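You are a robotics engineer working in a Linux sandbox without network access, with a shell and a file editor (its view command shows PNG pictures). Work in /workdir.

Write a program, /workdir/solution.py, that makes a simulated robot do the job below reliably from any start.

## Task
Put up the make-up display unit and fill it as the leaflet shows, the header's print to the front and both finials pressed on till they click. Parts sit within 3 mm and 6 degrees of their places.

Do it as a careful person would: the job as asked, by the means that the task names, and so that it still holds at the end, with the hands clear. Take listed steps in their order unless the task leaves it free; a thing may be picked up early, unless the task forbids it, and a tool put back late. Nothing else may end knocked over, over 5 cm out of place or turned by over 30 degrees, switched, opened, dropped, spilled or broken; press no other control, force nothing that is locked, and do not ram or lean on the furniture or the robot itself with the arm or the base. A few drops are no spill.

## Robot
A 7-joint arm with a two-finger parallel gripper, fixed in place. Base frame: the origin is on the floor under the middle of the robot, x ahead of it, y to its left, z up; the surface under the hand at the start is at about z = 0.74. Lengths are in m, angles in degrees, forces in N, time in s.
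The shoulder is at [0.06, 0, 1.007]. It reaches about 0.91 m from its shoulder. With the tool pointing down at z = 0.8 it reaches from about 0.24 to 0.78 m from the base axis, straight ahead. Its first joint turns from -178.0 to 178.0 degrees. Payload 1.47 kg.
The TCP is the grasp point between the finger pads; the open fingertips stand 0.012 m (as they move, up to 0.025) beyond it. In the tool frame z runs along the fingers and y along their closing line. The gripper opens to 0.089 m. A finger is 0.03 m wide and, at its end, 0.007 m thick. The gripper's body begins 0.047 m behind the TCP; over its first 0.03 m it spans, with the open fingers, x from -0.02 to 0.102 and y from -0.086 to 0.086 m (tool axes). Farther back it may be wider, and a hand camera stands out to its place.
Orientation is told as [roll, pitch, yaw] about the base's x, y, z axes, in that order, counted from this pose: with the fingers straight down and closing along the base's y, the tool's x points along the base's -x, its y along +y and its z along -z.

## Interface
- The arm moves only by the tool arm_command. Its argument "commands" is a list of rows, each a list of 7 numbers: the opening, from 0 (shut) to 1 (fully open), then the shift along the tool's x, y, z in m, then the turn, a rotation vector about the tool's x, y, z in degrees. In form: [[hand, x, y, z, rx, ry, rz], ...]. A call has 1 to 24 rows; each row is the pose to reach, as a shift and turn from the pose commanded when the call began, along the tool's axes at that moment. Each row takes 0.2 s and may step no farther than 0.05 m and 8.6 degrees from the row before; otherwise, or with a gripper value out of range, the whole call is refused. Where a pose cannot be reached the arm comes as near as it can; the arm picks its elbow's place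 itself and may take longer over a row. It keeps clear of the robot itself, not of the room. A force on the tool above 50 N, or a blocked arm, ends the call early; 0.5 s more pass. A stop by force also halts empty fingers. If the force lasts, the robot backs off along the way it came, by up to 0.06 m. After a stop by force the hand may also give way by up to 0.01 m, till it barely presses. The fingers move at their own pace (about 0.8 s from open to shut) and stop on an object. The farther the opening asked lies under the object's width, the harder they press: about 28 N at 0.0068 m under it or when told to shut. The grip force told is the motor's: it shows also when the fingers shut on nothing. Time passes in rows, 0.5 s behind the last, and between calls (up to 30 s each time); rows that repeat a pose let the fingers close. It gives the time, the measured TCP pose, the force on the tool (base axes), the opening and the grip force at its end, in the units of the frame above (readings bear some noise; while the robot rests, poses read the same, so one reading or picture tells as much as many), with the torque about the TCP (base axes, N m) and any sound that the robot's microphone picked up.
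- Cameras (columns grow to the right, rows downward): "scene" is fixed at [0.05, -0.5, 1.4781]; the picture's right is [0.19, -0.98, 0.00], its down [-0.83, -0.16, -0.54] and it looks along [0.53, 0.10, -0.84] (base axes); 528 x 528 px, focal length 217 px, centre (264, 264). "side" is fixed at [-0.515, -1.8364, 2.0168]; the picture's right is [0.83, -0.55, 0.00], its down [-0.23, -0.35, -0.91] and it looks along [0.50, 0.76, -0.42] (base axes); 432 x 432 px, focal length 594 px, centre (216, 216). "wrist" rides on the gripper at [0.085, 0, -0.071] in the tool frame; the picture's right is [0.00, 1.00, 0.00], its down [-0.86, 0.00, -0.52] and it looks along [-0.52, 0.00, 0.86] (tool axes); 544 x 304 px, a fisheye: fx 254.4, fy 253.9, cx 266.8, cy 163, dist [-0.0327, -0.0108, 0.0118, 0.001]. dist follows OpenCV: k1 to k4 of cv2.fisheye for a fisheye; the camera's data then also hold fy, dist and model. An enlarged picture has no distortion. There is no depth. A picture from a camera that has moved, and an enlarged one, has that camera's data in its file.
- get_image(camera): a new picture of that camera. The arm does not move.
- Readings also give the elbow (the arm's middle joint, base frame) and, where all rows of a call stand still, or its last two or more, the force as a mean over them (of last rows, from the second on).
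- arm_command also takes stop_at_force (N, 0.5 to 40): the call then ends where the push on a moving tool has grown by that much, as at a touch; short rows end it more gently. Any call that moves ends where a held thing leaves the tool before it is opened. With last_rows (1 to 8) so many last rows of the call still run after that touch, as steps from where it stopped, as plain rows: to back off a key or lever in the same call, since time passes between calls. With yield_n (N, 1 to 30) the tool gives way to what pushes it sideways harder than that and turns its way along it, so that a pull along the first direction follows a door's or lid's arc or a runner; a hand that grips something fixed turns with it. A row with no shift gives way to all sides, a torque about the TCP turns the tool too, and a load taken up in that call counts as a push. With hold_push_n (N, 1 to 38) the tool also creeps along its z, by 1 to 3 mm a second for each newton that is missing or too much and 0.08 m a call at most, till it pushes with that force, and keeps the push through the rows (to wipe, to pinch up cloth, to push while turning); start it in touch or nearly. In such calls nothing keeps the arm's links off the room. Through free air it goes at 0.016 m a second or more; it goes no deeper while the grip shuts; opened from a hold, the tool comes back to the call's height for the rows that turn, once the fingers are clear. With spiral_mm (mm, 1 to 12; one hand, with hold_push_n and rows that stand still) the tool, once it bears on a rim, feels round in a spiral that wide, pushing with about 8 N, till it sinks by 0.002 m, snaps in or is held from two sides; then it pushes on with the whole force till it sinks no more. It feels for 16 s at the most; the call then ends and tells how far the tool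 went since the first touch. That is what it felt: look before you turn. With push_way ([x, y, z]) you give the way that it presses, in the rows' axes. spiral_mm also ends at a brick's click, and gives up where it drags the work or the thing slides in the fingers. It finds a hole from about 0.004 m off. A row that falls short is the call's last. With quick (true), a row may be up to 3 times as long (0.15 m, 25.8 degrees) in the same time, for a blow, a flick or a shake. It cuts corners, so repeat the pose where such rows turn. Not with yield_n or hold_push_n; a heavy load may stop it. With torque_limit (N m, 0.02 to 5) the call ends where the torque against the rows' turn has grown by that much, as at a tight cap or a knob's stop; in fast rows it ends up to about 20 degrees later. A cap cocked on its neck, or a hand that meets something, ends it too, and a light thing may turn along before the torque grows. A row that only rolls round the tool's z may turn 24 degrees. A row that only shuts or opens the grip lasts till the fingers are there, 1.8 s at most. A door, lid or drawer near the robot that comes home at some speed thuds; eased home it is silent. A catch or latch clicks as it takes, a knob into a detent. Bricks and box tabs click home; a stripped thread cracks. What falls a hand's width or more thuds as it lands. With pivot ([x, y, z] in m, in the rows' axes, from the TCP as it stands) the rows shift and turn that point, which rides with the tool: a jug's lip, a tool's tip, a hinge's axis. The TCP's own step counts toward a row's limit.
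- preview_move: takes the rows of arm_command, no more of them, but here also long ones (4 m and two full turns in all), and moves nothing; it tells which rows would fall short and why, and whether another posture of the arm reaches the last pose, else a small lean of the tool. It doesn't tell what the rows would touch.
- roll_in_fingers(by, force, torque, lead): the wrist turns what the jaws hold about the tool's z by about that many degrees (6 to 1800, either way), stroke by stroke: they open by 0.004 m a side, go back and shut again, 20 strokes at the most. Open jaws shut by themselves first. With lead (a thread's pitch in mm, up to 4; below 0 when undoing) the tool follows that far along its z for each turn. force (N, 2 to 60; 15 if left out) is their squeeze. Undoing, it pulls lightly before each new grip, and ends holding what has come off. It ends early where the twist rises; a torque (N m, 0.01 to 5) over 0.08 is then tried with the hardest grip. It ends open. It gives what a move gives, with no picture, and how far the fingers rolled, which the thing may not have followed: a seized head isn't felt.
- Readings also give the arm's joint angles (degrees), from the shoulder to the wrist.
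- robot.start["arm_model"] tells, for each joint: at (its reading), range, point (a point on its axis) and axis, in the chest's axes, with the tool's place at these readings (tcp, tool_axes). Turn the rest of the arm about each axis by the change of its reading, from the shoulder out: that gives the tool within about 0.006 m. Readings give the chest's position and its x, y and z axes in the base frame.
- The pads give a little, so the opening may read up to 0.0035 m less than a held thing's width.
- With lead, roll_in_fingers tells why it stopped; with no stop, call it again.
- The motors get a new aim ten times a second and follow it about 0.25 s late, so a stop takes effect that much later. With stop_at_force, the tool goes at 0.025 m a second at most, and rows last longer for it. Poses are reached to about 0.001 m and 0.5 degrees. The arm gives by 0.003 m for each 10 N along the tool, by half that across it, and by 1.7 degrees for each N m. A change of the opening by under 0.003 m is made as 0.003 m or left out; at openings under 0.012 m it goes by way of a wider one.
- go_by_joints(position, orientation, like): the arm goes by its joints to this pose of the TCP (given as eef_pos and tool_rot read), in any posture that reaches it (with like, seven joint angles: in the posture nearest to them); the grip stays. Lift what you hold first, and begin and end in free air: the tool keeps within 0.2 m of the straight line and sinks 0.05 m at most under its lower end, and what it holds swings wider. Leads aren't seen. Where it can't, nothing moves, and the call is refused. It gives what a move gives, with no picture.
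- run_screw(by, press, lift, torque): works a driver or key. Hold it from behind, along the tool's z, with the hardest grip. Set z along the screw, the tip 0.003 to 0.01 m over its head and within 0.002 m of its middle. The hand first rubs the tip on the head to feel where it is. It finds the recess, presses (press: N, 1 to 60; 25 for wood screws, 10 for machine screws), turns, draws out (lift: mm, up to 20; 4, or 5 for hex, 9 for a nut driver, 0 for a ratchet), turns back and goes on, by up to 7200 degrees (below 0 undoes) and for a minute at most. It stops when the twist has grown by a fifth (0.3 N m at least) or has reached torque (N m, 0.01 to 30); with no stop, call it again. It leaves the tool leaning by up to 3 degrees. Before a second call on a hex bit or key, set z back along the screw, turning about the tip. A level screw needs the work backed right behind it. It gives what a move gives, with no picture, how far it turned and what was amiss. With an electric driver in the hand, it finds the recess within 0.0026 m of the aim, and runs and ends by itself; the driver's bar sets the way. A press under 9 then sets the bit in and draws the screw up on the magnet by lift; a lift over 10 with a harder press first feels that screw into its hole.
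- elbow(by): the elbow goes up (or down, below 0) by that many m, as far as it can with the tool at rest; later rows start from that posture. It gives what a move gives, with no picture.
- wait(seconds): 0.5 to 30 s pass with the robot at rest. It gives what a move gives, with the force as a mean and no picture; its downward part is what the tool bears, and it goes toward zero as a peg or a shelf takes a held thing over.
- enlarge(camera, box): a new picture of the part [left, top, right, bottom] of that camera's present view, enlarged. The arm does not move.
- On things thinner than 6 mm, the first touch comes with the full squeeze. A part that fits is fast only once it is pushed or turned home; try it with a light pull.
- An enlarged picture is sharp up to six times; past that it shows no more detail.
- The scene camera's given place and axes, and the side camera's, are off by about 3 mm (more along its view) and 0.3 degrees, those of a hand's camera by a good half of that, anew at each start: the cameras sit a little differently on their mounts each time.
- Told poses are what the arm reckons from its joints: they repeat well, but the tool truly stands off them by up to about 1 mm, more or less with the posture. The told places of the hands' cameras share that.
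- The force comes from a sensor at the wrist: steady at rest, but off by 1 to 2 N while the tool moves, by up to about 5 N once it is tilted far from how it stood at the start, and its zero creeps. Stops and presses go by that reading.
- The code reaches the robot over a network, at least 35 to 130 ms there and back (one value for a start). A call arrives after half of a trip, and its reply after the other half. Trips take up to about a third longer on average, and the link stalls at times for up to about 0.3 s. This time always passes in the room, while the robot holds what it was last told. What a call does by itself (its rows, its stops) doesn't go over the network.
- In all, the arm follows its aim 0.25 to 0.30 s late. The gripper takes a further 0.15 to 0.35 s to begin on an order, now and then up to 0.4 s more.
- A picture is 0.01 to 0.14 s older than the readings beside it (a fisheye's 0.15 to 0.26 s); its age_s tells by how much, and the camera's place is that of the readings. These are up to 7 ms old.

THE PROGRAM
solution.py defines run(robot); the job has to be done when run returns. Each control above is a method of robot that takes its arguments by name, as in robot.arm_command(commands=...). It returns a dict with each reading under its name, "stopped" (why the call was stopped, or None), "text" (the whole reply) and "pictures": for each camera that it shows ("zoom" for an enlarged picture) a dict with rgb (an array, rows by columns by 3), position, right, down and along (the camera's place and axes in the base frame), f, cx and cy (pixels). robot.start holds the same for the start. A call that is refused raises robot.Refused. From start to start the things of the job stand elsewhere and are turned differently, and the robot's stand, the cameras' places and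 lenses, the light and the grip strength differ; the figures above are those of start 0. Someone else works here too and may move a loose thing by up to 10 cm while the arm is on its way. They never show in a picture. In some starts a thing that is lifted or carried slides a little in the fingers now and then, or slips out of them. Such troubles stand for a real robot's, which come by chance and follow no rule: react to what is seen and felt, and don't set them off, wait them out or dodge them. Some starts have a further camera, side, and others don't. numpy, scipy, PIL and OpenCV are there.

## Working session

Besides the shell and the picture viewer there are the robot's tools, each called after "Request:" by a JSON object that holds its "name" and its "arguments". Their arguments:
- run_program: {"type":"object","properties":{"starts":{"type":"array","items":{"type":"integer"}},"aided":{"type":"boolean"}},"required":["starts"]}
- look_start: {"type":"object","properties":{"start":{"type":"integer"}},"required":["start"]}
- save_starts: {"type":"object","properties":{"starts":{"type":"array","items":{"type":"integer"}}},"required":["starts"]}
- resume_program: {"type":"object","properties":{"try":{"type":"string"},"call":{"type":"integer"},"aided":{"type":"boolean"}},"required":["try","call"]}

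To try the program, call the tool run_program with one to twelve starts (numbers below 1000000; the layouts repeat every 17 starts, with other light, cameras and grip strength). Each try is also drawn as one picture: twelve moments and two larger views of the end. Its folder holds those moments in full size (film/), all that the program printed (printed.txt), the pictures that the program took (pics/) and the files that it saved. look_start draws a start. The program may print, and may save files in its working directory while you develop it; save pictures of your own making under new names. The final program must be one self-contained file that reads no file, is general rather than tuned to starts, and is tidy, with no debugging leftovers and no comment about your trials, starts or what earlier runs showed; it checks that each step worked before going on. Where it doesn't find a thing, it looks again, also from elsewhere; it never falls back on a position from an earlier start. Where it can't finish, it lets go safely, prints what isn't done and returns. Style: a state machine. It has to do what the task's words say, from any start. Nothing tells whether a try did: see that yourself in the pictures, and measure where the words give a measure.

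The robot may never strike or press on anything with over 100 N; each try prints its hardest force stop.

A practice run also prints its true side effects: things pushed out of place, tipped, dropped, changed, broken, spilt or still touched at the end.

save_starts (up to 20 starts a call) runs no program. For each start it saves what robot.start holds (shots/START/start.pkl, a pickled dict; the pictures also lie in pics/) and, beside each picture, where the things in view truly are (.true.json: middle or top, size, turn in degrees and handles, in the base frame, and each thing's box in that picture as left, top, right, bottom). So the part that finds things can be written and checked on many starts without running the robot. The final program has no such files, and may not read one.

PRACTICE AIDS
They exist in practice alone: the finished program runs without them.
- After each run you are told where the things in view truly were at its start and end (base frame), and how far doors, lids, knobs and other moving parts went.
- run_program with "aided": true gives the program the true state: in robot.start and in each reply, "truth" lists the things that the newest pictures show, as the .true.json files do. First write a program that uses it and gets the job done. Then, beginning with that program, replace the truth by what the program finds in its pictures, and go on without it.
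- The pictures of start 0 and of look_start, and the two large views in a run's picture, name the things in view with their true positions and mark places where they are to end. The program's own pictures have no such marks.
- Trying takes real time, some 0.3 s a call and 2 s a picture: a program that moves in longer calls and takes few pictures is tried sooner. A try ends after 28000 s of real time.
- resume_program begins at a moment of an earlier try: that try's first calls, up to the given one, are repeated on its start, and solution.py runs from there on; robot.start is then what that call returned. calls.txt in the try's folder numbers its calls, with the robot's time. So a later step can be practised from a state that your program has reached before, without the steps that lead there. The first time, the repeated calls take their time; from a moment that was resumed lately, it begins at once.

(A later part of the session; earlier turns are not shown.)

```bash
cd /workdir && cat src/70_job.py
```

```text
# -------------------------------------------------------------------- the job

# Where the camera stands for the survey and what it looks at.
SURVEY = [((0.47, -0.42), (0.51, -0.42)), ((0.42, -0.20), (0.45, -0.20)), ((0.55, -0.05), (0.55, -0.05)),
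          ((0.43, 0.17), (0.45, 0.17)), ((0.47, 0.42), (0.51, 0.40)), ((0.66, 0.44), (0.66, 0.36)),
          ((0.78, 0.14), (0.66, 0.17)), ((0.78, -0.14), (0.62, -0.14)), ((0.71, -0.38), (0.61, -0.37))]
SURVEY_HEIGHT, CLEAR_HEIGHT, OVER_ALL = 1.15, 1.1, 1.035
OVER_LOOSE = TABLE_Z + 0.105  # the empty hand passes over loose things wherever they may have been put
CALIBRATION = [(1.02, -110), (0.93, -110), (0.93, -40), (0.93, 40), (0.93, 110), (1.02, 110)]  # height, twist
HOVER = 0.005  # of a part's foot over the mouth of its seat
TOUCH, PRESS_FORCE = 6.0, 42.0
HOME = 3.5 * MM  # how far over its seat's floor a part may seem to stop
HEAP_DOUBTS = (0, 0.012, 0.025, 0.04)  # how far the hand may go into the cloth's outline if it has to
IN_SIGHT = 8  # the least amount of a thing's edges that tells its pose
MOST_SETBACKS, MOST_LOOKS, MOST_ALARMS, MOST_TROUBLES = 7, 3, 2, 25


class State(Enum):
    START = auto()
    SURVEY = auto()
    CHOOSE = auto()
    APPROACH = auto()
    GRASP = auto()
    CARRY = auto()
    ALIGN = auto()
    INSERT = auto()
    SET_DOWN = auto()
    RELEASE = auto()
    PRESS = auto()
    RECOVER = auto()
    PUT_BACK = auto()
    FINISH = auto()
    DONE = auto()


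class Job:
    """Each state has the method of its name, which does its work and gives the next state."""

    def __init__(self, robot):
        self.arm, self.scene = Arm(robot), Scene()
        self.move = None  # what is being done
        self.grip = None  # the tool's pose in the axes of the thing that it holds
        self.surveyed = False  # nothing was touched since the last survey
        self.clicked = set()  # the seats whose finials are fast
        self.setbacks, self.alarms = Counter(), Counter()  # by the things' names
        self.troubles = 0

    def run(self):
        state = State.START
        while state is not State.DONE:
            try:
                state = getattr(self, state.name.lower())()
            except (Trouble, self.arm.robot.Refused) as trouble:
                print(f"{state.name.lower()}: {trouble}")
                self.troubles += 1
                if self.move:
                    self.setbacks[self.move.thing.name] += 1
                state = State.DONE if state is State.FINISH else State.RECOVER

    # ---- states

    def start(self):
        tool = self.arm.tool
        self.arm.rows(shifted(tool, np.outer(np.arange(1, 9) / 8, Z) * max(CLEAR_HEIGHT - tool[2, 3], 0)))
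        return State.SURVEY

    def survey(self):
        scene, views = self.scene, []
        for attempt in range(MOST_LOOKS):
            views = views[-2 * len(SURVEY):] + self.look_around(attempt)
            if "base" not in scene.things:
                self.calibrate(views)
            scene.recognise(views)
            if all(self.setbacks[thing.name] >= MOST_SETBACKS for thing in scene.missing()):
                break
        for thing in scene.missing():
            self.setbacks[thing.name] = MOST_SETBACKS
        self.surveyed = True
        return State.CHOOSE if "base" in scene.things else State.FINISH

    def choose(self):
        scene = self.scene
        for seat in self.unclicked():
            self.move = plan_pressing(scene, seat)
            if self.move and self.setbacks[self.move.thing.name] < MOST_SETBACKS:
                self.surveyed = False
                return State.PRESS
        self.move = None
        empty = [seat for seat in SEATS if not scene.occupant(seat)]
        placed = [scene.occupant(seat) for seat in SEATS]
        loose = [t for t in scene.besides()
                 if t.kind in PURCHASES and t not in placed and self.setbacks[t.name] < MOST_SETBACKS]
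        for step in sorted({seat.step for seat in empty}):
            pairs = [(thing, seat) for seat in empty if seat.step == step and scene.carriers(seat)
                     for thing in loose if (thing.kind, thing.paint) == (seat.kind, seat.paint)]
            self.move = self.plan(pairs, loose)
            if self.move:
                self.surveyed = False
                return State.APPROACH
            if pairs and not self.surveyed:
                return State.SURVEY
        return State.FINISH if self.surveyed else State.SURVEY

    def approach(self):
        arm, move = self.arm, self.move
        self.travel(approach(move.pick, LOOK_HEIGHT), opening_for(move.hold))
        self.watch(0.4)
        for _ in range(MOST_LOOKS):
            old = self.scene.things[move.thing.name]
            thing = self.locate(old, arm.close_view(old.corners, 25))
            self.move = move = move._replace(thing=thing, pick=thing.pose @ inverse(old.pose) @ move.pick)
            height = arm.tool[2, 3] - move.pick[2, 3]
            if height < 2 * LOOK_HEIGHT and apart(old.pose, thing.pose)[0] < 3 * MM:
                break
            self.check_room(move.pick)
            arm.go(approach(move.pick, height), approach(move.pick, LOOK_HEIGHT), step=0.03, rest=2)
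        return State.GRASP

    def grasp(self):
        arm, (thing, hold, pick, *_) = self.arm, self.move
        top = thing.corners[:, 2].max() - pick[2, 3] + fingertip(arm.opening)
        above = approach(pick, min(top + 0.012, arm.tool[2, 3] - pick[2, 3]))
        arm.go(approach(pick, arm.tool[2, 3] - pick[2, 3]), above, step=0.02)
        if arm.feel([above, pick], TOUCH, 0.005):
            raise Trouble(f"the hand met something on its way down to the {thing.name}")
        off = inverse(pick) @ arm.tool
        arm.grip(0)
        if not self.has(hold):
            arm.grip(opening_for(hold))
            raise Trouble(f"the fingers didn't close on the {thing.name}")
        self.grip = hold.grip @ pose(place_of(off) * [1, 0, 1]) @ turn(turn_of(off) * Y)
        del self.scene.things[thing.name]
        return State.CARRY

    def carry(self):
        arm, seat = self.arm, self.move.seat
        arm.go(shifted(arm.tool, 0.025 * Z), step=0.008)
        self.check_hold()
        self.travel(shifted(self.goal(), ((seat.depth if seat else 0) + HOVER) * Z))
        self.watch(0.2)
        return State.ALIGN if seat else State.SET_DOWN

    def align(self):
        arm, seat = self.arm, self.move.seat
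        for _ in range(2 * MOST_LOOKS):
            self.look_at_seat()
            hover = shifted(self.goal(), (seat.depth + HOVER) * Z)
            distance, angle = apart(self.held.pose, hover @ inverse(self.grip))
            if distance < 1.5 * MM and angle < 0.7:
                return State.INSERT
            self.check_room(self.goal())
            arm.go(shifted(hover, max(arm.tool[2, 3] - hover[2, 3], HOVER) * Z), hover, step=0.012, rest=2)
        raise Trouble(f"the {self.move.thing.name} didn't come to rest over its seat")

    def insert(self):
        arm, seat, goal = self.arm, self.move.seat, self.goal()
        hover, clicks = shifted(goal, (seat.depth + HOVER) * Z), arm.clicks
        arm.feel([shifted(hover, -MM * Z), shifted(goal, -HOME * Z)], TOUCH, 0.002)
        print(f"{seat.name}: {(arm.tool[2, 3] - goal[2, 3]) / MM:.1f}")
        if arm.tool[2, 3] - goal[2, 3] > HOME:
            arm.worm_down(12)
            print(f"  {(arm.tool[2, 3] - goal[2, 3]) / MM:.1f}")
        if arm.clicks > clicks:
            self.clicked.add(seat.name)
        if arm.tool[2, 3] - goal[2, 3] < HOME:
            return State.RELEASE
        self.setbacks[self.move.thing.name] += 1
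        if self.setbacks[self.move.thing.name] % 3 == 0:
            raise Trouble(f"the {self.move.thing.name} doesn't go into its seat")
        arm.go(shifted(arm.tool, (hover[2, 3] + HOVER - arm.tool[2, 3]) * Z), step=0.008, rest=2)
        return State.ALIGN

    def set_down(self):
        arm = self.arm
        self.look_at_held(arm.close_view(self.held.corners))
        goal = self.goal()
        self.check_room(goal)
        arm.go(shifted(goal, (arm.tool[2, 3] - goal[2, 3]) * Z), shifted(goal, 2 * HOVER * Z), step=0.02)
        touched = arm.feel([shifted(goal, 8 * MM * Z), shifted(goal, -4 * MM * Z)], 3, 0.0015)
        if not touched or arm.tool[2, 3] - goal[2, 3] > 4 * MM:
            raise Trouble(f"the {self.move.thing.name} didn't meet the ground where it should")
        return State.RELEASE

    def release(self):
        arm, move = self.arm, self.move
        self.check_hold()
        self.scene.put(self.held)
        self.grip = None
        arm.grip(opening_for(move.hold))
        thing = self.scene.things[move.thing.name]
        rise = thing.corners[:, 2].max() - arm.tool[2, 3] + fingertip(arm.opening) + 0.015
        arm.go(shifted(arm.tool, max(rise, 0.03) * Z), step=0.012, rest=2)
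        self.locate(thing, arm.close_view(thing.corners, 25), [self.seat_pose()] if move.seat else [])
        if not (move.seat and self.scene.occupant(move.seat)):
            self.setbacks[thing.name] += 1
        return State.CHOOSE

    def press(self):
        """Presses a finial on with the tips of the shut fingers."""
        arm, (thing, _, _, tool, seat, _) = self.arm, self.move
        self.travel(shifted(tool, 0.02 * Z), 0.035)
        for post in self.scene.carriers(seat):
            self.locate(post, arm.close_view(post.corners))
        tool = shifted(tool, (place_of(self.scene.seat_pose(seat)) - place_of(tool)) * [1, 1, 0])
        arm.grip(0)
        arm.go(shifted(tool, 0.02 * Z), shifted(tool, 2 * HOME * Z), step=0.008)
        if arm.press(PRESS_FORCE):
            self.clicked.add(seat.name)
        else:
            self.setbacks[thing.name] += 2
        arm.go(shifted(tool, 0.03 * Z), step=0.008)
        return State.CHOOSE

    def recover(self):
        if self.grip is not None and self.has(self.move.hold):
            return State.PUT_BACK
        self.grip = self.move = None
        return State.SURVEY if self.troubles < MOST_TROUBLES else State.FINISH

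    def put_back(self):
        """Returns the held thing to where it was taken; if that fails, it is lowered where it is."""
        arm, move = self.arm, self.move
        try:
            self.travel(shifted(move.pick, 0.03 * Z))
            self.look_at_held(arm.close_view(self.held.corners))
            back = move.thing.pose @ self.grip
            arm.go(shifted(back, (arm.tool[2, 3] - back[2, 3]) * Z), shifted(back, 0.03 * Z), step=0.02)
        except (Trouble, arm.robot.Refused) as trouble:
            print(f"put_back: {trouble}")
        if self.has(move.hold):
            arm.feel([shifted(arm.tool, (TABLE_Z - self.held.corners[:, 2].min() - HOME) * Z)], 3, 0.002)
            self.scene.put(self.held)
        self.grip = None
        arm.grip(opening_for(move.hold))
        return State.RECOVER

    def finish(self):
        undone = [seat.name for seat in SEATS if "base" not in self.scene.things or not self.scene.occupant(seat)]
        undone += [f"{seat.name} (no click)" for seat in self.unclicked()] if "base" in self.scene.things else []
        print("Not in place: " + ", ".join(undone) if undone else "The display unit is up and filled.")
        self.travel(self.survey_poses(0)[2], FULL_OPENING)
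        return State.DONE

    # ---- planning

    def plan(self, pairs, loose):
        """The next move for one of these things and seats: into the seat, else a step on the way to it."""
        things = [thing for thing in dict(pairs) if thing.kind != "header"]
        for scene in map(self.scene.with_heap_lower, HEAP_DOUBTS):
            moves = []
            for thing, seat in pairs:
                moves += filter(None, [plan_seating(scene, thing, seat)])
                if moves and moves[-1].mark > ROOMY:
                    break
            if all(move.mark < FAIR - 2 * self.setbacks[move.thing.name] for move in moves):
                moves += filter(None, (plan_standing(scene, thing) for thing in things))
            moves = moves or [move for thing in things if thing.tilt > 10 and (move := plan_laying(scene, thing))]
            if moves:
                return max(moves, key=lambda move: move.mark + 3 * (move.seat is not None))
        return next(filter(None, (plan_clearing(self.scene, thing, loose) for thing in dict(pairs))), None)

    def unclicked(self):
        return [seat for seat in SEATS
                if seat.kind == "finial" and self.scene.occupant(seat) and seat.name not in self.clicked]

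    def seat_pose(self):
        move = self.move
        frame = self.scene.seat_pose(move.seat)
        if frame is None:
            raise Trouble(f"what carries the {move.seat.name} isn't in place")
        return turned_like(move.thing.shape, frame, move.place @ inverse(move.hold.grip))

    def goal(self):
        """The tool's pose when the held thing is where it is going. A slight tilt is left as it is."""
        move = self.move
        frame = self.seat_pose() if move.seat else move.place @ inverse(move.hold.grip)
        tilt = swing(frame[:3, 2], self.held.pose[:3, 2])
        if np.linalg.norm(tilt) < 0.6 and apart(frame, self.held.pose)[0] < 0.12:
            frame = pose(place_of(frame), (turn(tilt) @ frame)[:3, :3])
        return frame @ self.grip

    def check_room(self, tool):
        relief = Relief(self.scene.with_heap_lower(HEAP_DOUBTS[-1]), self.move.thing.name)
        if relief.lack(tool[None], hand_around(self.move.hold), [(0, 0)]).max() > 0:
            raise Trouble(f"there is no room for the hand at the {self.move.thing.name}")

    # ---- moving

    @property
    def held(self):
        return self.move.thing.at(self.arm.tool @ inverse(self.grip))

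    def has(self, hold):
        return max(hold.width - 4.5 * MM, 0.3 * MM) < self.arm.width < hold.width + 3 * MM

    def check_hold(self):
        if not self.has(self.move.hold):
            raise Trouble(f"the {self.move.thing.name} slipped out of the fingers")

    def travel(self, goal, opening=None):
        """Takes the hand, and what it holds, over everything to a pose straight above the goal."""
        arm = self.arm
        points = hand_points(round(arm.width, 3), round(arm.width if opening is None else opening, 3))
        if self.grip is not None:
            points = np.vstack([points, apply(inverse(self.grip), surface(self.move.thing.shape))])
        path = Relief(self.scene).route(arm.tool, goal, points[::2], OVER_LOOSE if self.grip is None else TABLE_Z)
        if path is None:
            raise Trouble("the arm has no free way there")
        if apart(arm.tool, path[0])[0] > 0.005:
            arm.go(path[0], step=0.03)
        arm.keep_elbow_up()
        arm.opening = arm.opening if opening is None else opening
        arm.go(*path[1:], rest=2)

    def fly(self, goal):
        """Takes the empty hand to a pose high over the table."""
        arm = self.arm
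        if not (arm.tool[2, 3] > OVER_ALL and arm.width > 0.08 and arm.jump(goal)):
            self.travel(goal, FULL_OPENING)

    # ---- looking

    @staticmethod
    def survey_poses(attempt):
        """Later attempts look from a little to the side."""
        aside = 0.05 * (0, 1, -1)[attempt]
        poses = [looking([x - abs(aside) * (x > 0.6), y + aside, SURVEY_HEIGHT], [*target, TABLE_Z + 0.02],
                         0.3 * bearing(np.array([x, y]))) for (x, y), target in SURVEY]
        return [p for p in poses if reachable(p)]

    def look_around(self, attempt):
        poses, views = self.survey_poses(attempt), []
        first = int(apart(self.arm.tool, np.array(poses))[0].argmin())
        for tool in poses[first:] + poses[:first]:
            self.fly(tool)
            views += [self.arm.wide_view(), self.arm.close_view()]
        return views

    def calibrate(self, views):
        """Finds the base and, from pictures of it, the camera's true place on the hand."""
        arm, base = self.arm, self.scene.find_base(views)
        if base:
            close = []
            for height, twist in CALIBRATION:
                place = np.r_[base.middle[:2], height]
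                self.travel(shifted(leaning(np.zeros(3), bearing(place - SHOULDER) + 180 + twist), place))
                close.append(arm.close_view(base.corners))
            base, arm.mount = calibrate(base, close, arm.mount)
            self.scene.put(base)
            for view in views:
                view.camera = view.tool @ arm.mount

    def watch(self, radius):
        """Checks that the things in sight around the hand still are where they were."""
        view = self.arm.wide_view()
        colours = [Colours(view, self.scene.grey)]
        for thing in self.scene.besides():
            if (thing.kind == "leaflet" or self.alarms[thing.name] >= MOST_ALARMS
                    or np.linalg.norm(thing.middle - place_of(view.tool)) > radius):
                continue
            others = self.hiding(thing)
            share, seen = paint_seen(thing, colours, others)
            if seen > 0.15 and share < 0.12:
                result = fit(thing, [view], others, 0.002, (1, 1, 1, 1, 1, 1))
                if result.amount > 15 and result.share < GOOD_FIT:
                    self.alarms[thing.name] += 1
                    raise Trouble(f"the {thing.name} isn't where it was")

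    def hiding(self, thing):
        """All that may stand between the camera and a thing."""
        return [t for t in self.scene.besides() + ([] if self.grip is None else [self.held]) if t.name != thing.name]

    def locate(self, thing, view, alternatives=()):
        """Brings a thing's pose up to date from a close picture, unless that shows too little of it."""
        others, results = self.hiding(thing), []
        for frame, reach in product([thing.pose, *alternatives], (0.002, 0.005)):
            flat = thing.at(frame).tilt < 1.5
            results.append(fit(thing.at(upright(frame) if flat else frame), [view], others, reach,
                               (3, 3, 0.4, 0.2, 0.2, 3) if flat else (3, 3, 1, 2, 2, 3)))
        result = first_or_better(results)
        if results[0].amount < IN_SIGHT:
            return thing
        if not convincing(result):
            raise Trouble(f"the {thing.name} isn't where it was")
        self.scene.put(result.thing)
        return result.thing

    def look_at_held(self, view):
        """Brings the grip up to date: a thing may slide and turn between the pads."""
        self.check_hold()
        thing = self.move.thing.at(view.tool @ inverse(self.grip))
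        result = first_or_better([
            fit(thing, [view], self.hiding(thing), reach, (slide, 0.5, slide, 0.5, slide, 0.5), view.tool[:3, :3])
            for reach, slide in ((0.002, 0.5), (0.005, 4), (0.012, 10))])
        if convincing(result) and result.amount > IN_SIGHT:
            self.grip = inverse(result.thing.pose) @ view.tool

    def look_at_seat(self):
        """Sees the held part and what carries its seat in the same picture.

        The posts are too far from the camera over the header to add to what is known of them.
        """
        seat, held = self.move.seat, self.held
        mouth = held.at(shifted(self.goal() @ inverse(self.grip), seat.depth * Z))
        view = self.arm.close_view(np.vstack([held.corners, mouth.corners]), 20)
        self.look_at_held(view)
        for carrier in self.scene.carriers(seat) if seat.kind != "header" else ():
            self.locate(carrier, view)


def run(robot):
    Job(robot).run()
```

```bash
cd /workdir && cat src/30_view.py src/40_find.py
```

```text
# ------------------------------------------------------- the hand and its eye

FULL_OPENING = 0.089
CAMERA_MOUNT = pose([0.0851, 0.0006, -0.0704],
                    np.column_stack([Y, unit([-0.856, 0, -0.517]), unit([-0.517, 0, 0.856])]))


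def fingertip(opening):
    """How far the fingertips stand beyond the TCP at this opening."""
    return np.sqrt(0.056 ** 2 - (opening / 2 - 0.0085) ** 2) - 0.031


def hand_shape(opening, with_camera=True):
    hand = Shape("hand", 5, 1)
    h, t = opening / 2 / MM, fingertip(opening) / MM

    def block(x, y, z):
        hand.solid((x[1] - x[0], abs(y[1] - y[0])), z, at=(np.mean(x), np.mean(y)))

    for s in (-1, 1):
        block((-15.5, 15.5), (s * h, s * (h + 7.3)), (t - 40, t - 2))
        block((-13.5, 13.5), (s * h, s * (h + 7.3)), (t - 10, t))
        block((-9, 9), (s * (h + 7), s * (h + 13.5)), (t - 42, t - 8))
        block((-14.5, 14.5), (s * (h + 2), s * (h + 18)), (-60, t - 39))
        block((-10, 10), (s * (h + 10), s * (h + 32)), (-70, t - 47))
        block((-8, 8), (s * (h + 20), s * min(h + 51, 87)), (-80, t - 60))
    block((-24, 31), (-52, 52), (-65, -47))
    if with_camera:
        block((-31, 34), (-52, 52), (-100, -65))
        block((-40, 40), (-50, 50), (-300, -100))
        block((-53, -30), (-18, 18), (-122, -82))
        block((73, 109), (-17, 17), (-98, -64))
        block((35, 85), (-10, 10), (-122, -85))
    return hand.done()


class View:
    """A picture of the wrist camera, with the tool's pose when it was taken."""

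    def __init__(self, picture, opening, mount):
        self.rgb = picture["rgb"]
        self.focal = np.array([picture["f"], picture.get("fy", picture["f"])])
        self.centre = np.array([picture["cx"], picture["cy"]]) - 0.5
        self.fisheye = [float(k) for k in picture["dist"]] if picture.get("model") == "fisheye" else None
        axes = np.column_stack([picture["right"], picture["down"], picture["along"]])
        told = pose(picture["position"], Rotation.from_matrix(axes).as_matrix())
        self.tool = told @ inverse(CAMERA_MOUNT)
        self.camera = self.tool @ mount
        self.hand = hand_shape(opening, with_camera=False)
        self.shade = cv2.GaussianBlur(np.log(self.rgb.astype(np.float32) + 40), (0, 0), 0.7)

    @property
    def eye(self):
        return place_of(self.camera)

    def project(self, points):
        p = (points - self.eye.astype(points.dtype)) @ self.camera[:3, :3].astype(points.dtype)
        if self.fisheye is None:
            scale = 1 / np.maximum(p[..., 2], 1e-4)
        else:
            r = np.hypot(p[..., 0], p[..., 1]) + 1e-9
            a = np.arctan2(r, p[..., 2])
            scale = a * self._bend(np.minimum(a, 1.5) ** 2) / r
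        return self.centre.astype(p.dtype) + self.focal.astype(p.dtype) * p[..., :2] * scale[..., None]

    def _bend(self, square):
        k = self.fisheye
        return 1 + square * (k[0] + square * (k[1] + square * (k[2] + square * k[3])))

    def rays(self, pixels):
        p = (pixels - self.centre) / self.focal
        if self.fisheye is None:
            ahead = np.ones(p.shape[:-1])
        else:
            bent = a = np.linalg.norm(p, axis=-1) + 1e-9
            for _ in range(6):
                a = bent / self._bend(a ** 2)
            ahead = bent / np.tan(a)
        return unit(np.concatenate([p, ahead[..., None]], -1)) @ self.camera[:3, :3].T

    def inside(self, pixels, border=3):
        ok = ((pixels > border) & (pixels < np.array(self.rgb.shape[1::-1]) - 1 - border)).all(-1)
        if self.fisheye is not None:
            ok &= np.linalg.norm(pixels - self.centre, axis=-1) < self.focal[0]
        return ok

    def shows(self, points, radius):
        """Whether a ball around each point may reach into the picture."""
        size = 1.5 * self.focal[0] * radius / np.linalg.norm(points - self.eye, axis=-1)
        half = np.array(self.rgb.shape[1::-1]) / 2
        return (np.abs(self.project(points) - half) < half + size[..., None]).all(-1)

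    def hidden(self, points, things, grow=0.0):
        """Which points the hand or one of the things hides."""
        out = np.zeros(len(points), bool)
        if not len(points):
            return out
        way = unit(points - self.eye)
        for shape, frame, margin in [(self.hand, self.tool, 1.5 * MM)] + [
                (t.shape, t.pose, grow) for t in things]:
            to = apply(frame, shape.middle[None])[0] - self.eye
            near = ~out & (dot(to, to) - np.maximum(way @ to, 0) ** 2 < (shape.radius + 0.003) ** 2)
            if near.any():
                back = inverse(frame)
                out[near] = shape.blocks(apply(back, self.eye[None])[0], apply(back, points[near]), margin)
        return out

    def sample(self, image, pixels):
        flat = pixels.reshape(-1, 2).astype(np.float32)
        rows = -(-len(flat) // 1024)
        grid = np.resize(flat, (rows, 1024, 2))
        values = cv2.remap(image, grid, None, cv2.INTER_LINEAR, borderMode=cv2.BORDER_REPLICATE)
        return values.reshape(rows * 1024, -1)[:len(flat)].reshape(pixels.shape[:-1] + image.shape[2:])


class Thing:
    def __init__(self, name, shape, frame, paint=None):
        self.name, self.shape, self.pose, self.paint = name, shape, frame, paint

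    def at(self, frame):
        return Thing(self.name, self.shape, frame, self.paint)

    @property
    def middle(self):
        return apply(self.pose, self.shape.middle[None])[0]

    @property
    def kind(self):
        return self.shape.kind

    @property
    def corners(self):
        return apply(self.pose, self.shape.corners)

    @property
    def tilt(self):
        return float(angle_between(self.pose[:3, 2], Z))


# -------------------------------------------------------------- edge fitting

Match = namedtuple("Match", "index points normals offsets strength weight pixel")
# The share of a thing's visible edges that was found, the same in the worst direction, and their amount.
Fit = namedtuple("Fit", "thing share weakest amount")


def visible_outline(view, thing, others):
    """Indices of the thing's outline points that this view shows."""
    points, _, weight = thing.shape.outline(apply(inverse(thing.pose), view.eye[None])[0])
    world = apply(thing.pose, points)
    index = np.flatnonzero((weight > 0) & view.inside(view.project(world)))
    lifted = world[index] + unit(view.eye - world[index]) * 2.5 * MM
    keep = ~view.hidden(lifted, others)
    back = inverse(thing.pose)
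    keep &= ~thing.shape.blocks(apply(back, view.eye[None])[0], apply(back, lifted),
                                -0.3 * MM - 0.3 * thing.shape.bevels[:, None, None])
    return index[keep]


def match_edges(view, thing, index, reach):
    """Looks across each outline point for the picture's edge, up to reach away.

    Each match says that the point has to move by its offset along its normal.
    """
    points, tangents, weight = thing.shape.outline(apply(inverse(thing.pose), view.eye[None])[0])
    points, tangents = apply(thing.pose, points[index]), tangents[index] @ thing.pose[:3, :3].T
    normals = unit(np.cross(tangents, points - view.eye))
    here = view.project(points)
    along = view.project(points + tangents * MM) - here
    across = unit(along)[:, ::-1] * [1, -1]
    gain = dot(view.project(points + normals * MM) - here, across) / MM
    across, gain = across * np.sign(gain)[:, None], np.maximum(np.abs(gain), 1.0)
    stride = np.maximum(reach * gain / 10, 0.5)
    steps = np.arange(-12, 13)
    slide = np.array([-1, 0, 1]) * min(thing.shape.step / 3, 1.5 * MM) / MM
    pixels = (here[:, None, None] + (stride[:, None] * steps)[..., None, None] * across[:, None, None]
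              + slide[:, None] * along[:, None, None])
    profile = view.sample(view.shade, pixels).mean(2)
    change = np.linalg.norm(profile[:, 2:] - profile[:, :-2], axis=-1) / np.minimum(stride, 1.5)[:, None]
    before, middle, after = change[:, :-2], change[:, 1:-1], change[:, 2:]
    away = steps[2:-2] * stride[:, None] / np.maximum(reach * gain, 1.5)[:, None]
    merit = (middle >= before) * (middle >= after) * middle / (middle + 0.3) * np.exp(-1.2 * away ** 2)
    best = merit.argmax(1)
    rows = np.arange(len(best))
    a, b, c = before[rows, best], middle[rows, best], after[rows, best]
    shift = steps[2:-2][best] + np.clip(0.5 * (a - c) / np.minimum(a - 2 * b + c, -1e-6), -0.5, 0.5)
    strength = (merit[rows, best] > 0) * b ** 2 / (b ** 2 + 0.09 ** 2)
    return Match(index, points, normals, shift * stride / gain, strength, weight[index], 1 / gain)


def match_weights(match, scale):
    scale = np.maximum(scale, 0.7 * match.pixel)
    return (match.weight * match.strength / (1 + (match.offsets / scale) ** 2) ** 2
            / ((0.3 * MM) ** 2 + (0.6 * match.pixel) ** 2))


def nudged(frame, step, about):
    """The pose after a shift step[:3] and a turn step[3:] (radians) about a point."""
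    return pose(about + step[:3]) @ turn(np.degrees(step[3:])) @ pose(-about) @ frame


def edge_equations(match, about, scale):
    """Rows and weights of the least-squares step for a shift and a turn."""
    rows = np.hstack([match.normals, np.cross(match.points - about, match.normals)])
    return rows, match_weights(match, scale) * min(1.0, 30 / max(match.weight.sum(), 1))


def fit(thing, views, others, reach, slack, axes=np.eye(3)):
    """Moves a thing onto its edges in the pictures.

    slack holds how far its present pose may be off, along (mm) and about
    (degrees) the given axes.
    """
    start = thing
    frame = np.kron(np.eye(2), axes)
    prior = frame @ np.diag(1 / np.r_[np.multiply(slack[:3], MM), np.radians(slack[3:])] ** 2) @ frame.T
    reaches = [r for r in reach * 0.7 ** np.arange(8) if r > MM] + [MM, MM]
    for count, reach in enumerate(reaches):
        if count % 3 == 0:
            shown = [(view, visible_outline(view, thing, others)) for view in views]
        matches = [match_edges(view, thing, index, reach) for view, index in shown if len(index) > 3]
        if not matches:
            return Fit(start, 0.0, 0.0, 0.0)
        drift = np.r_[thing.middle - start.middle, np.radians(turn_of(thing.pose @ inverse(start.pose)))]
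        left, right = prior.copy(), -prior @ drift
        for match in matches:
            rows, weights = edge_equations(match, thing.middle, reach / 2)
            left += rows.T @ (rows * weights[:, None])
            right += rows.T @ (weights * match.offsets)
        thing = thing.at(nudged(thing.pose, np.linalg.solve(left, right), thing.middle))
    _, _, normals, offsets, strength, weight, pixel = (np.concatenate(column) for column in zip(*matches))
    found = weight * strength / (1 + (offsets / np.maximum(0.5 * MM, 0.6 * pixel)) ** 4)
    share = found.sum() / (weight.sum() + 3)
    borne, shown = ((normals.T * w) @ normals + 3 * part * np.eye(3) for w, part in ((found, share), (weight, 1)))
    return Fit(thing, share, np.linalg.eigvals(np.linalg.solve(shown, borne)).real.min(), weight.sum())


# ------------------------------------------------------------ finding things

# hue and its half range; saturation and brightness ranges, the table's grey being 1
PAINTS = {
    "beige": (25, 6, 0.20, 0.42, 0.70, 1.9), "pink": (332, 9, 0.30, 0.58, 0.70, 1.9),
    "orange": (18, 6, 0.58, 0.92, 0.80, 1.9), "red": (355, 7, 0.50, 0.90, 0.50, 1.6),
    "purple": (267, 9, 0.43, 0.72, 0.45, 1.5), "brown": (13, 6, 0.25, 0.62, 0.30, 0.9),
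    "light": (34, 8, 0.17, 0.35, 0.55, 1.6), "dark": (20, 7, 0.27, 0.62, 0.30, 1.0),
    "gold": (41, 6, 0.52, 0.88, 0.75, 1.9), "teal": (180, 10, 0.36, 0.85, 0.50, 1.5),
    "brass": (46, 15, 0.19, 0.62, 0.22, 1.9), "card": (352, 16, 0.09, 0.26, 0.65, 1.9),
    "cloth": (260, 14, 0.16, 0.40, 0.30, 1.6), "mat": (203, 22, 0.10, 0.34, 0.30, 0.85),
    "floor": (33, 9, 0.33, 0.66, 0.65, 1.8),
    "black": (0, 180, -1.0, 0.10, -1.0, 0.40), "white": (0, 180, -1.0, 0.10, 1.10, 9.0),
    "table": (0, 180, -1.0, 0.08, 0.50, 1.40), "glare": (0, 180, -1.0, 0.25, 1.45, 9.0),
}
TELLING = {"black": 0.7}  # shadows look black too
STANCES = [(0, 1.0), (90, 0.9), (20, 0.8), (70, 0.8), (180, 0.6)]  # tilts to try, and their odds
AREA = np.array([[0.25, -0.70], [0.95, 0.66]])  # the part of the table that is searched
LEAFLET_LEAN = 35
GOOD_FIT, SURE_FIT = 0.33, 0.45  # shares of a thing's edges that have to be found


def table_grey(views):
    """The colour that the camera gives to the table's grey."""
    greys = []
    for view in views:
        pixels = view.rgb[::4, ::4].reshape(-1, 3).astype(float) + 1
        top = pixels.max(1)
        greys.append(np.median(pixels[(pixels.min(1) > 0.7 * top) & (top > 0.8 * np.median(top))], axis=0))
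    return np.median(greys, axis=0)


def within(value, low, high, soft):
    return np.clip(np.minimum(value - low, high - value) / soft + 1, 0, 1)


class Colours:
    """Tells how much each pixel of a view looks like a paint, and which are accounted for."""

    def __init__(self, view, grey):
        self.view, self._likeness, self._votes = view, {}, {}
        smooth = cv2.GaussianBlur(view.rgb.astype(np.float32), (0, 0), 0.6 if view.fisheye else 1.0)
        self.hsv = cv2.cvtColor(smooth / grey.astype(np.float32), cv2.COLOR_RGB2HSV)
        self.grid = np.moveaxis(np.indices(view.rgb.shape[:2], np.float32)[::-1], 0, -1)
        self.free = view.inside(self.grid).astype(np.float32)
        self.cover(Thing("hand", view.hand, view.tool))

    def keep_to(self, table):
        """Leaves out the floor, which has the colour of brass."""
        rays = self.view.rays(self.grid)
        spots = self.view.eye + rays * (TABLE_Z - self.view.eye[2]) / np.minimum(rays[..., 2:], -0.01)
        beyond = ((spots[..., :2] < table[0] + 0.008) | (spots[..., :2] > table[1] - 0.008)).any(-1)
        self.free[beyond & (cv2.dilate(self.like("floor") + self.like("black"), np.ones((5, 5))) > 0.3)] = 0
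        self._votes.clear()

    def cover(self, thing):
        """Leaves out what a known thing fills, unless other things may lie on it."""
        for solid in thing.shape.solids:
            if (thing.shape.kind, solid.paint) not in (("base", "white"), ("mat", "mat")):
                pixels = self.view.project(apply(thing.pose, corners(solid)))
                hull = cv2.convexHull(np.rint(np.clip(pixels, -5000, 5000)).astype(np.int32))
                cv2.fillConvexPoly(self.free, hull, 0)
        self._votes.clear()

    def window(self, angle):
        return np.ones((int(self.view.focal[0] * angle / 2) * 2 + 1,) * 2)

    def like(self, paint):
        if paint not in self._likeness:
            hue, saturation, value = np.moveaxis(self.hsv, -1, 0)
            if paint == "print":
                lines = cv2.morphologyEx(value, cv2.MORPH_BLACKHAT, np.ones((5, 5))) > 0.08 * value + 0.02
                paper = cv2.dilate(self.like("table") + self.like("white"), np.ones((5, 5))) > 0.5
                likeness = cv2.morphologyEx(lines * paper * self.free, cv2.MORPH_CLOSE, self.window(0.14))
            elif paint == "spot":
                around = cv2.morphologyEx(value, cv2.MORPH_CLOSE, self.window(0.12))
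                likeness = within(value / (around + 0.01), -1, 0.66, 0.1) * within(saturation, -1, 0.13, 0.05)
                likeness = cv2.morphologyEx(likeness * (value < 0.5), cv2.MORPH_CLOSE, self.window(0.025))
            else:
                middle, half, *ranges = PAINTS[paint]
                likeness = (within((hue - middle + 180) % 360 - 180, -half, half, 4)
                            * within(saturation, *ranges[:2], 0.05) * within(value, *ranges[2:], 0.08))
            self._likeness[paint] = likeness.astype(np.float16)
        return self._likeness[paint].astype(np.float32)

    def votes(self, paint):
        """For each pixel: 1 speaks for the paint, -1 against it. Glare and other parts say little."""
        if paint not in self._votes:
            like = self.like(paint)
            ground = np.maximum(self.like("table"), self.like("mat") * (paint != "mat"))
            against = np.maximum(ground, 0.35 * (1 - self.like("glare")))
            self._votes[paint] = self.free * (like * TELLING.get(paint, 1) - (1 - like) * against)
        return self._votes[paint]


def colour_score(thing, frames, colours):
    """How well the pictures' colours bear out the thing at these poses.

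    Gives the votes on the surface that the views would show, and how much
    that is, both counted in whole views of the thing.
    """
    points, normals, paints = thing.shape.skin
    frames = frames.astype(np.float32)
    middles = apply(frames, thing.shape.middle[None])[..., 0, :]
    score, seen = np.zeros((2,) + middles.shape[:-1])
    for paint in set(paints) - {""}:
        world = apply(frames, points[paints == paint].astype(np.float32))
        for c in colours:
            if not c.view.shows(middles, thing.shape.radius).any():
                continue
            sight = np.einsum("...i,...ij->...j", unit(c.view.eye - middles), frames[..., :3, :3])
            areas = np.maximum(sight @ normals[paints == paint].T, 0)
            pixels = c.view.project(world)
            score += dot(areas, c.view.sample(c.votes(thing.paint if paint == OWN else paint), pixels))
            seen += dot(areas, c.view.sample(c.free, pixels))
    return score, seen


def paint_share(points, paint, colours):
    """In what share of the views that see them the points have this paint, and in how many."""
    agree, count = 0, 0
    for c in colours:
        pixels = c.view.project(points.astype(np.float32))
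        agree = agree + c.view.sample(c.like(paint) * c.free, pixels)
        count = count + c.view.sample(c.free, pixels)
    return agree / np.maximum(count, 1), count


def seed_points(paint, top, colours, table, rng):
    """Points over the table that several views show in this paint, with weights."""
    heights = TABLE_Z + np.arange(0.006, top, 0.007)[:, None, None]
    found = []
    for c in colours:
        rays = c.view.rays(rng.permutation(c.grid[c.like(paint) * c.free > 0.6])[:800])
        points = c.view.eye + rays * (heights - c.view.eye[2]) / np.minimum(rays[:, 2:], -0.1)
        found.append(points.reshape(-1, 3))
    points = np.vstack(found)
    points = points[((points[:, :2] > table[0] - 0.02) & (points[:, :2] < table[1] + 0.02)).all(1)]
    if not len(points):
        return points, np.zeros(0)
    share, count = paint_share(points, paint, colours)
    return points, np.maximum(share * count / (count + 1.5) - 0.35, 0) ** 2


def lowest(shape, frames):
    return apply(frames, shape.corners)[..., 2].min(-1)


def may_tumble(shape):
    return shape.kind not in ("base", "mat", "leaflet")


def random_poses(thing, tilt, seeds, rng):
    """Poses that rest on the ground with this tilt and have the first solid at the seeds."""
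    shape, count = thing.shape, len(seeds)
    spin = 90 * rng.integers(4, size=(count, 1)) * may_tumble(shape)
    frames = turn(rng.uniform(0, 360, (count, 1)) * Z) @ turn(tilt * X) @ turn(spin * Z)
    anchor = shape.solids[0].centre + shape.solids[0].half * rng.uniform(-0.6, 0.6, (count, 3))
    place = seeds - np.einsum("nij,nj->ni", frames[:, :3, :3], anchor)
    place[:, 2] = TABLE_Z - lowest(shape, frames) + rng.integers(2, size=count) * MAT_TOP * MM * may_tumble(shape)
    return shifted(frames, place)


def distinct(shape, frames, scores, count):
    """The best poses, no two of which are about the same."""
    ends = apply(frames, shape.middle + np.array([Z, -Z, X * (shape.symmetry in (1, 2))]) * shape.radius)
    scores, picked = np.where(scores > 0.5 * scores.max(), scores, 0), []
    while len(picked) < count and scores.max() > 0:
        picked.append(scores.argmax())
        scores[np.linalg.norm(ends - ends[picked[-1]], axis=-1).max(-1) < 0.4 * shape.radius] = 0
    return frames[picked]


def climb(thing, frames, colours, rng, free):
    """Jiggles each pose toward better colours; only free ones may tip or leave the ground."""
    shape, tries = thing.shape, 20
    for size in 0.7 ** np.arange(7):
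        steps = rng.normal(size=(len(frames), tries, 6)) * size * (rng.random((len(frames), tries, 6)) < 0.6)
        steps[:, 0] = 0
        steps *= [0.15 * shape.radius] * 2 + [0.006] + [15 * free] * 2 + [15]
        middle = apply(frames, shape.middle[None])
        trials = (pose(middle + steps[..., :3]) @ turn(steps[..., 3:].reshape(-1, 3)).reshape(-1, tries, 4, 4)
                  @ pose(-middle) @ frames[:, None])
        rise = lowest(shape, trials) - TABLE_Z
        trials[..., 2, 3] += np.clip(rise, 0, 1 if free else MAT_TOP * MM * may_tumble(shape)) - rise
        scores = colour_score(thing, trials, colours)[0]
        frames = trials[np.arange(len(frames)), scores.argmax(1)]
    return frames, scores.max(1)


def edge_merit(result):
    return ((result.share + result.weakest) / 2 - 0.22) * result.amount


def convincing(result, share=GOOD_FIT):
    return result.share > share and result.weakest > 0.6 * share


def first_or_better(results):
    """The first fit, unless another is clearly better."""
    best = max(results, key=edge_merit)
    return best if edge_merit(best) > 1.1 * edge_merit(results[0]) + 1 else results[0]


def fit_from_afar(thing, views, others):
    """Edge fit from a rough pose; it tries the turns that colours can't tell apart."""
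    shape = thing.shape
    views = [v for v in views if v.shows(thing.middle, shape.radius)]
    if not may_tumble(shape):
        return max((fit(thing, views, others, reach, (30, 30, 1, 0.3, 0.3, 10)) for reach in (0.006, 0.015)),
                   key=edge_merit)
    spins = {"lipstick": (0, 30, 60), "post": (0, 30, 60, 90, 120, 150)}.get(shape.kind, (0,))
    return max((fit(thing.at(thing.pose @ turn(a * Z)), views, others, 0.004, (6, 6, 4, 6, 6, 20))
                for a in spins), key=edge_merit)


def overlaps(thing, others):
    inner = apply(thing.pose, thing.shape.skin.points)
    return any((o.shape.distance(apply(inverse(o.pose), inner)) < 0.5 * MM).mean() > 0.3 for o in others
               if o.shape.kind == thing.shape.kind or o.shape.kind not in ("base", "rail", "mat"))


def rough_poses(thing, seeds, weights, colours, rng):
    """The poses that the colours bear out best, each with the odds of its stance."""
    shape, rough = thing.shape, []
    for tilt, odds in STANCES if may_tumble(shape) else [(-LEAFLET_LEAN * (shape.kind == "leaflet"), 1)]:
        frames = random_poses(thing, tilt, seeds[rng.choice(len(seeds), 400, p=weights / weights.sum())], rng)
        frames = distinct(shape, frames, colour_score(thing, frames, colours)[0], 5)
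        if len(frames):
            frames, scores = climb(thing, frames, colours, rng, free=may_tumble(shape) and tilt % 90 > 0)
            rough += [(odds * colour_score(thing, frame, colours)[0], odds, frame)
                      for frame in distinct(shape, frames, scores, 3)]
    rough.sort(key=lambda entry: -entry[0])
    return [(odds, frame) for score, odds, frame in rough[:6] if score > 0.6 * rough[0][0]]


def merit(result, colours, others):
    """How well edges and colours together bear out a fit; 0 if they don't."""
    score, seen = colour_score(result.thing, result.thing.pose, colours)
    if result.thing.shape.kind == "leaflet":
        return score * (0.5 + result.share) * (score > 0.4 * seen)
    if result.share < GOOD_FIT or score < 0.1 * seen or overlaps(result.thing, others):
        return 0
    return (score + 0.5) * edge_merit(result)


def search(thing, colours, others, table, rng):
    """Looks for a thing whose place is unknown; gives its fit, or None."""
    shape = thing.shape
    seeds, weights = seed_points(thing.paint or shape.solids[0].paint,
                                 shape.height + 0.05 * may_tumble(shape), colours, table, rng)
    views = [c.view for c in colours if c.view.fisheye is None]
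    best, best_merit, tried = None, 0, [o for o in others if o.shape.kind == shape.kind]
    for _ in range(4):
        for other in tried:
            weights *= np.where(other.shape.distance(apply(inverse(other.pose), seeds)) < 0.008, 0.05, 1)
        if not weights.any() or (best and best.share > SURE_FIT):
            break
        tried = []
        for odds, frame in rough_poses(thing, seeds, weights, colours, rng):
            result = fit_from_afar(thing.at(frame), views, others)
            tried.append(result.thing)
            value = odds ** (4 if shape.kind == "finial" else 1) * merit(result, colours, others)
            if value > best_merit:
                best, best_merit = result, value
    return best


def table_extent(colours):
    """The corners of the table's top, as far as it lies in the searched area."""
    axes = [np.arange(low, high, 0.005) for low, high in AREA.T]
    grid = np.stack([*np.meshgrid(*axes, indexing="ij"), np.full([len(a) for a in axes], TABLE_Z)], -1)
    wood, seen = paint_share(grid, "floor", colours)
    spans, strip = [], abs(axes[1]) < 0.4
    for i, ticks in enumerate(axes):
        floor = np.compress(strip, wood > 0.4, 1 - i).sum(1 - i) / (np.compress(strip, seen > 0, 1 - i).sum(1 - i) + 1)
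        runs = ndimage.label(floor < (0.15, 0.4)[i])[0]
        strip = runs == np.bincount(runs[runs > 0]).argmax()
        spans.append(ticks[strip][[0, -1]])
    return np.array(spans).T
```

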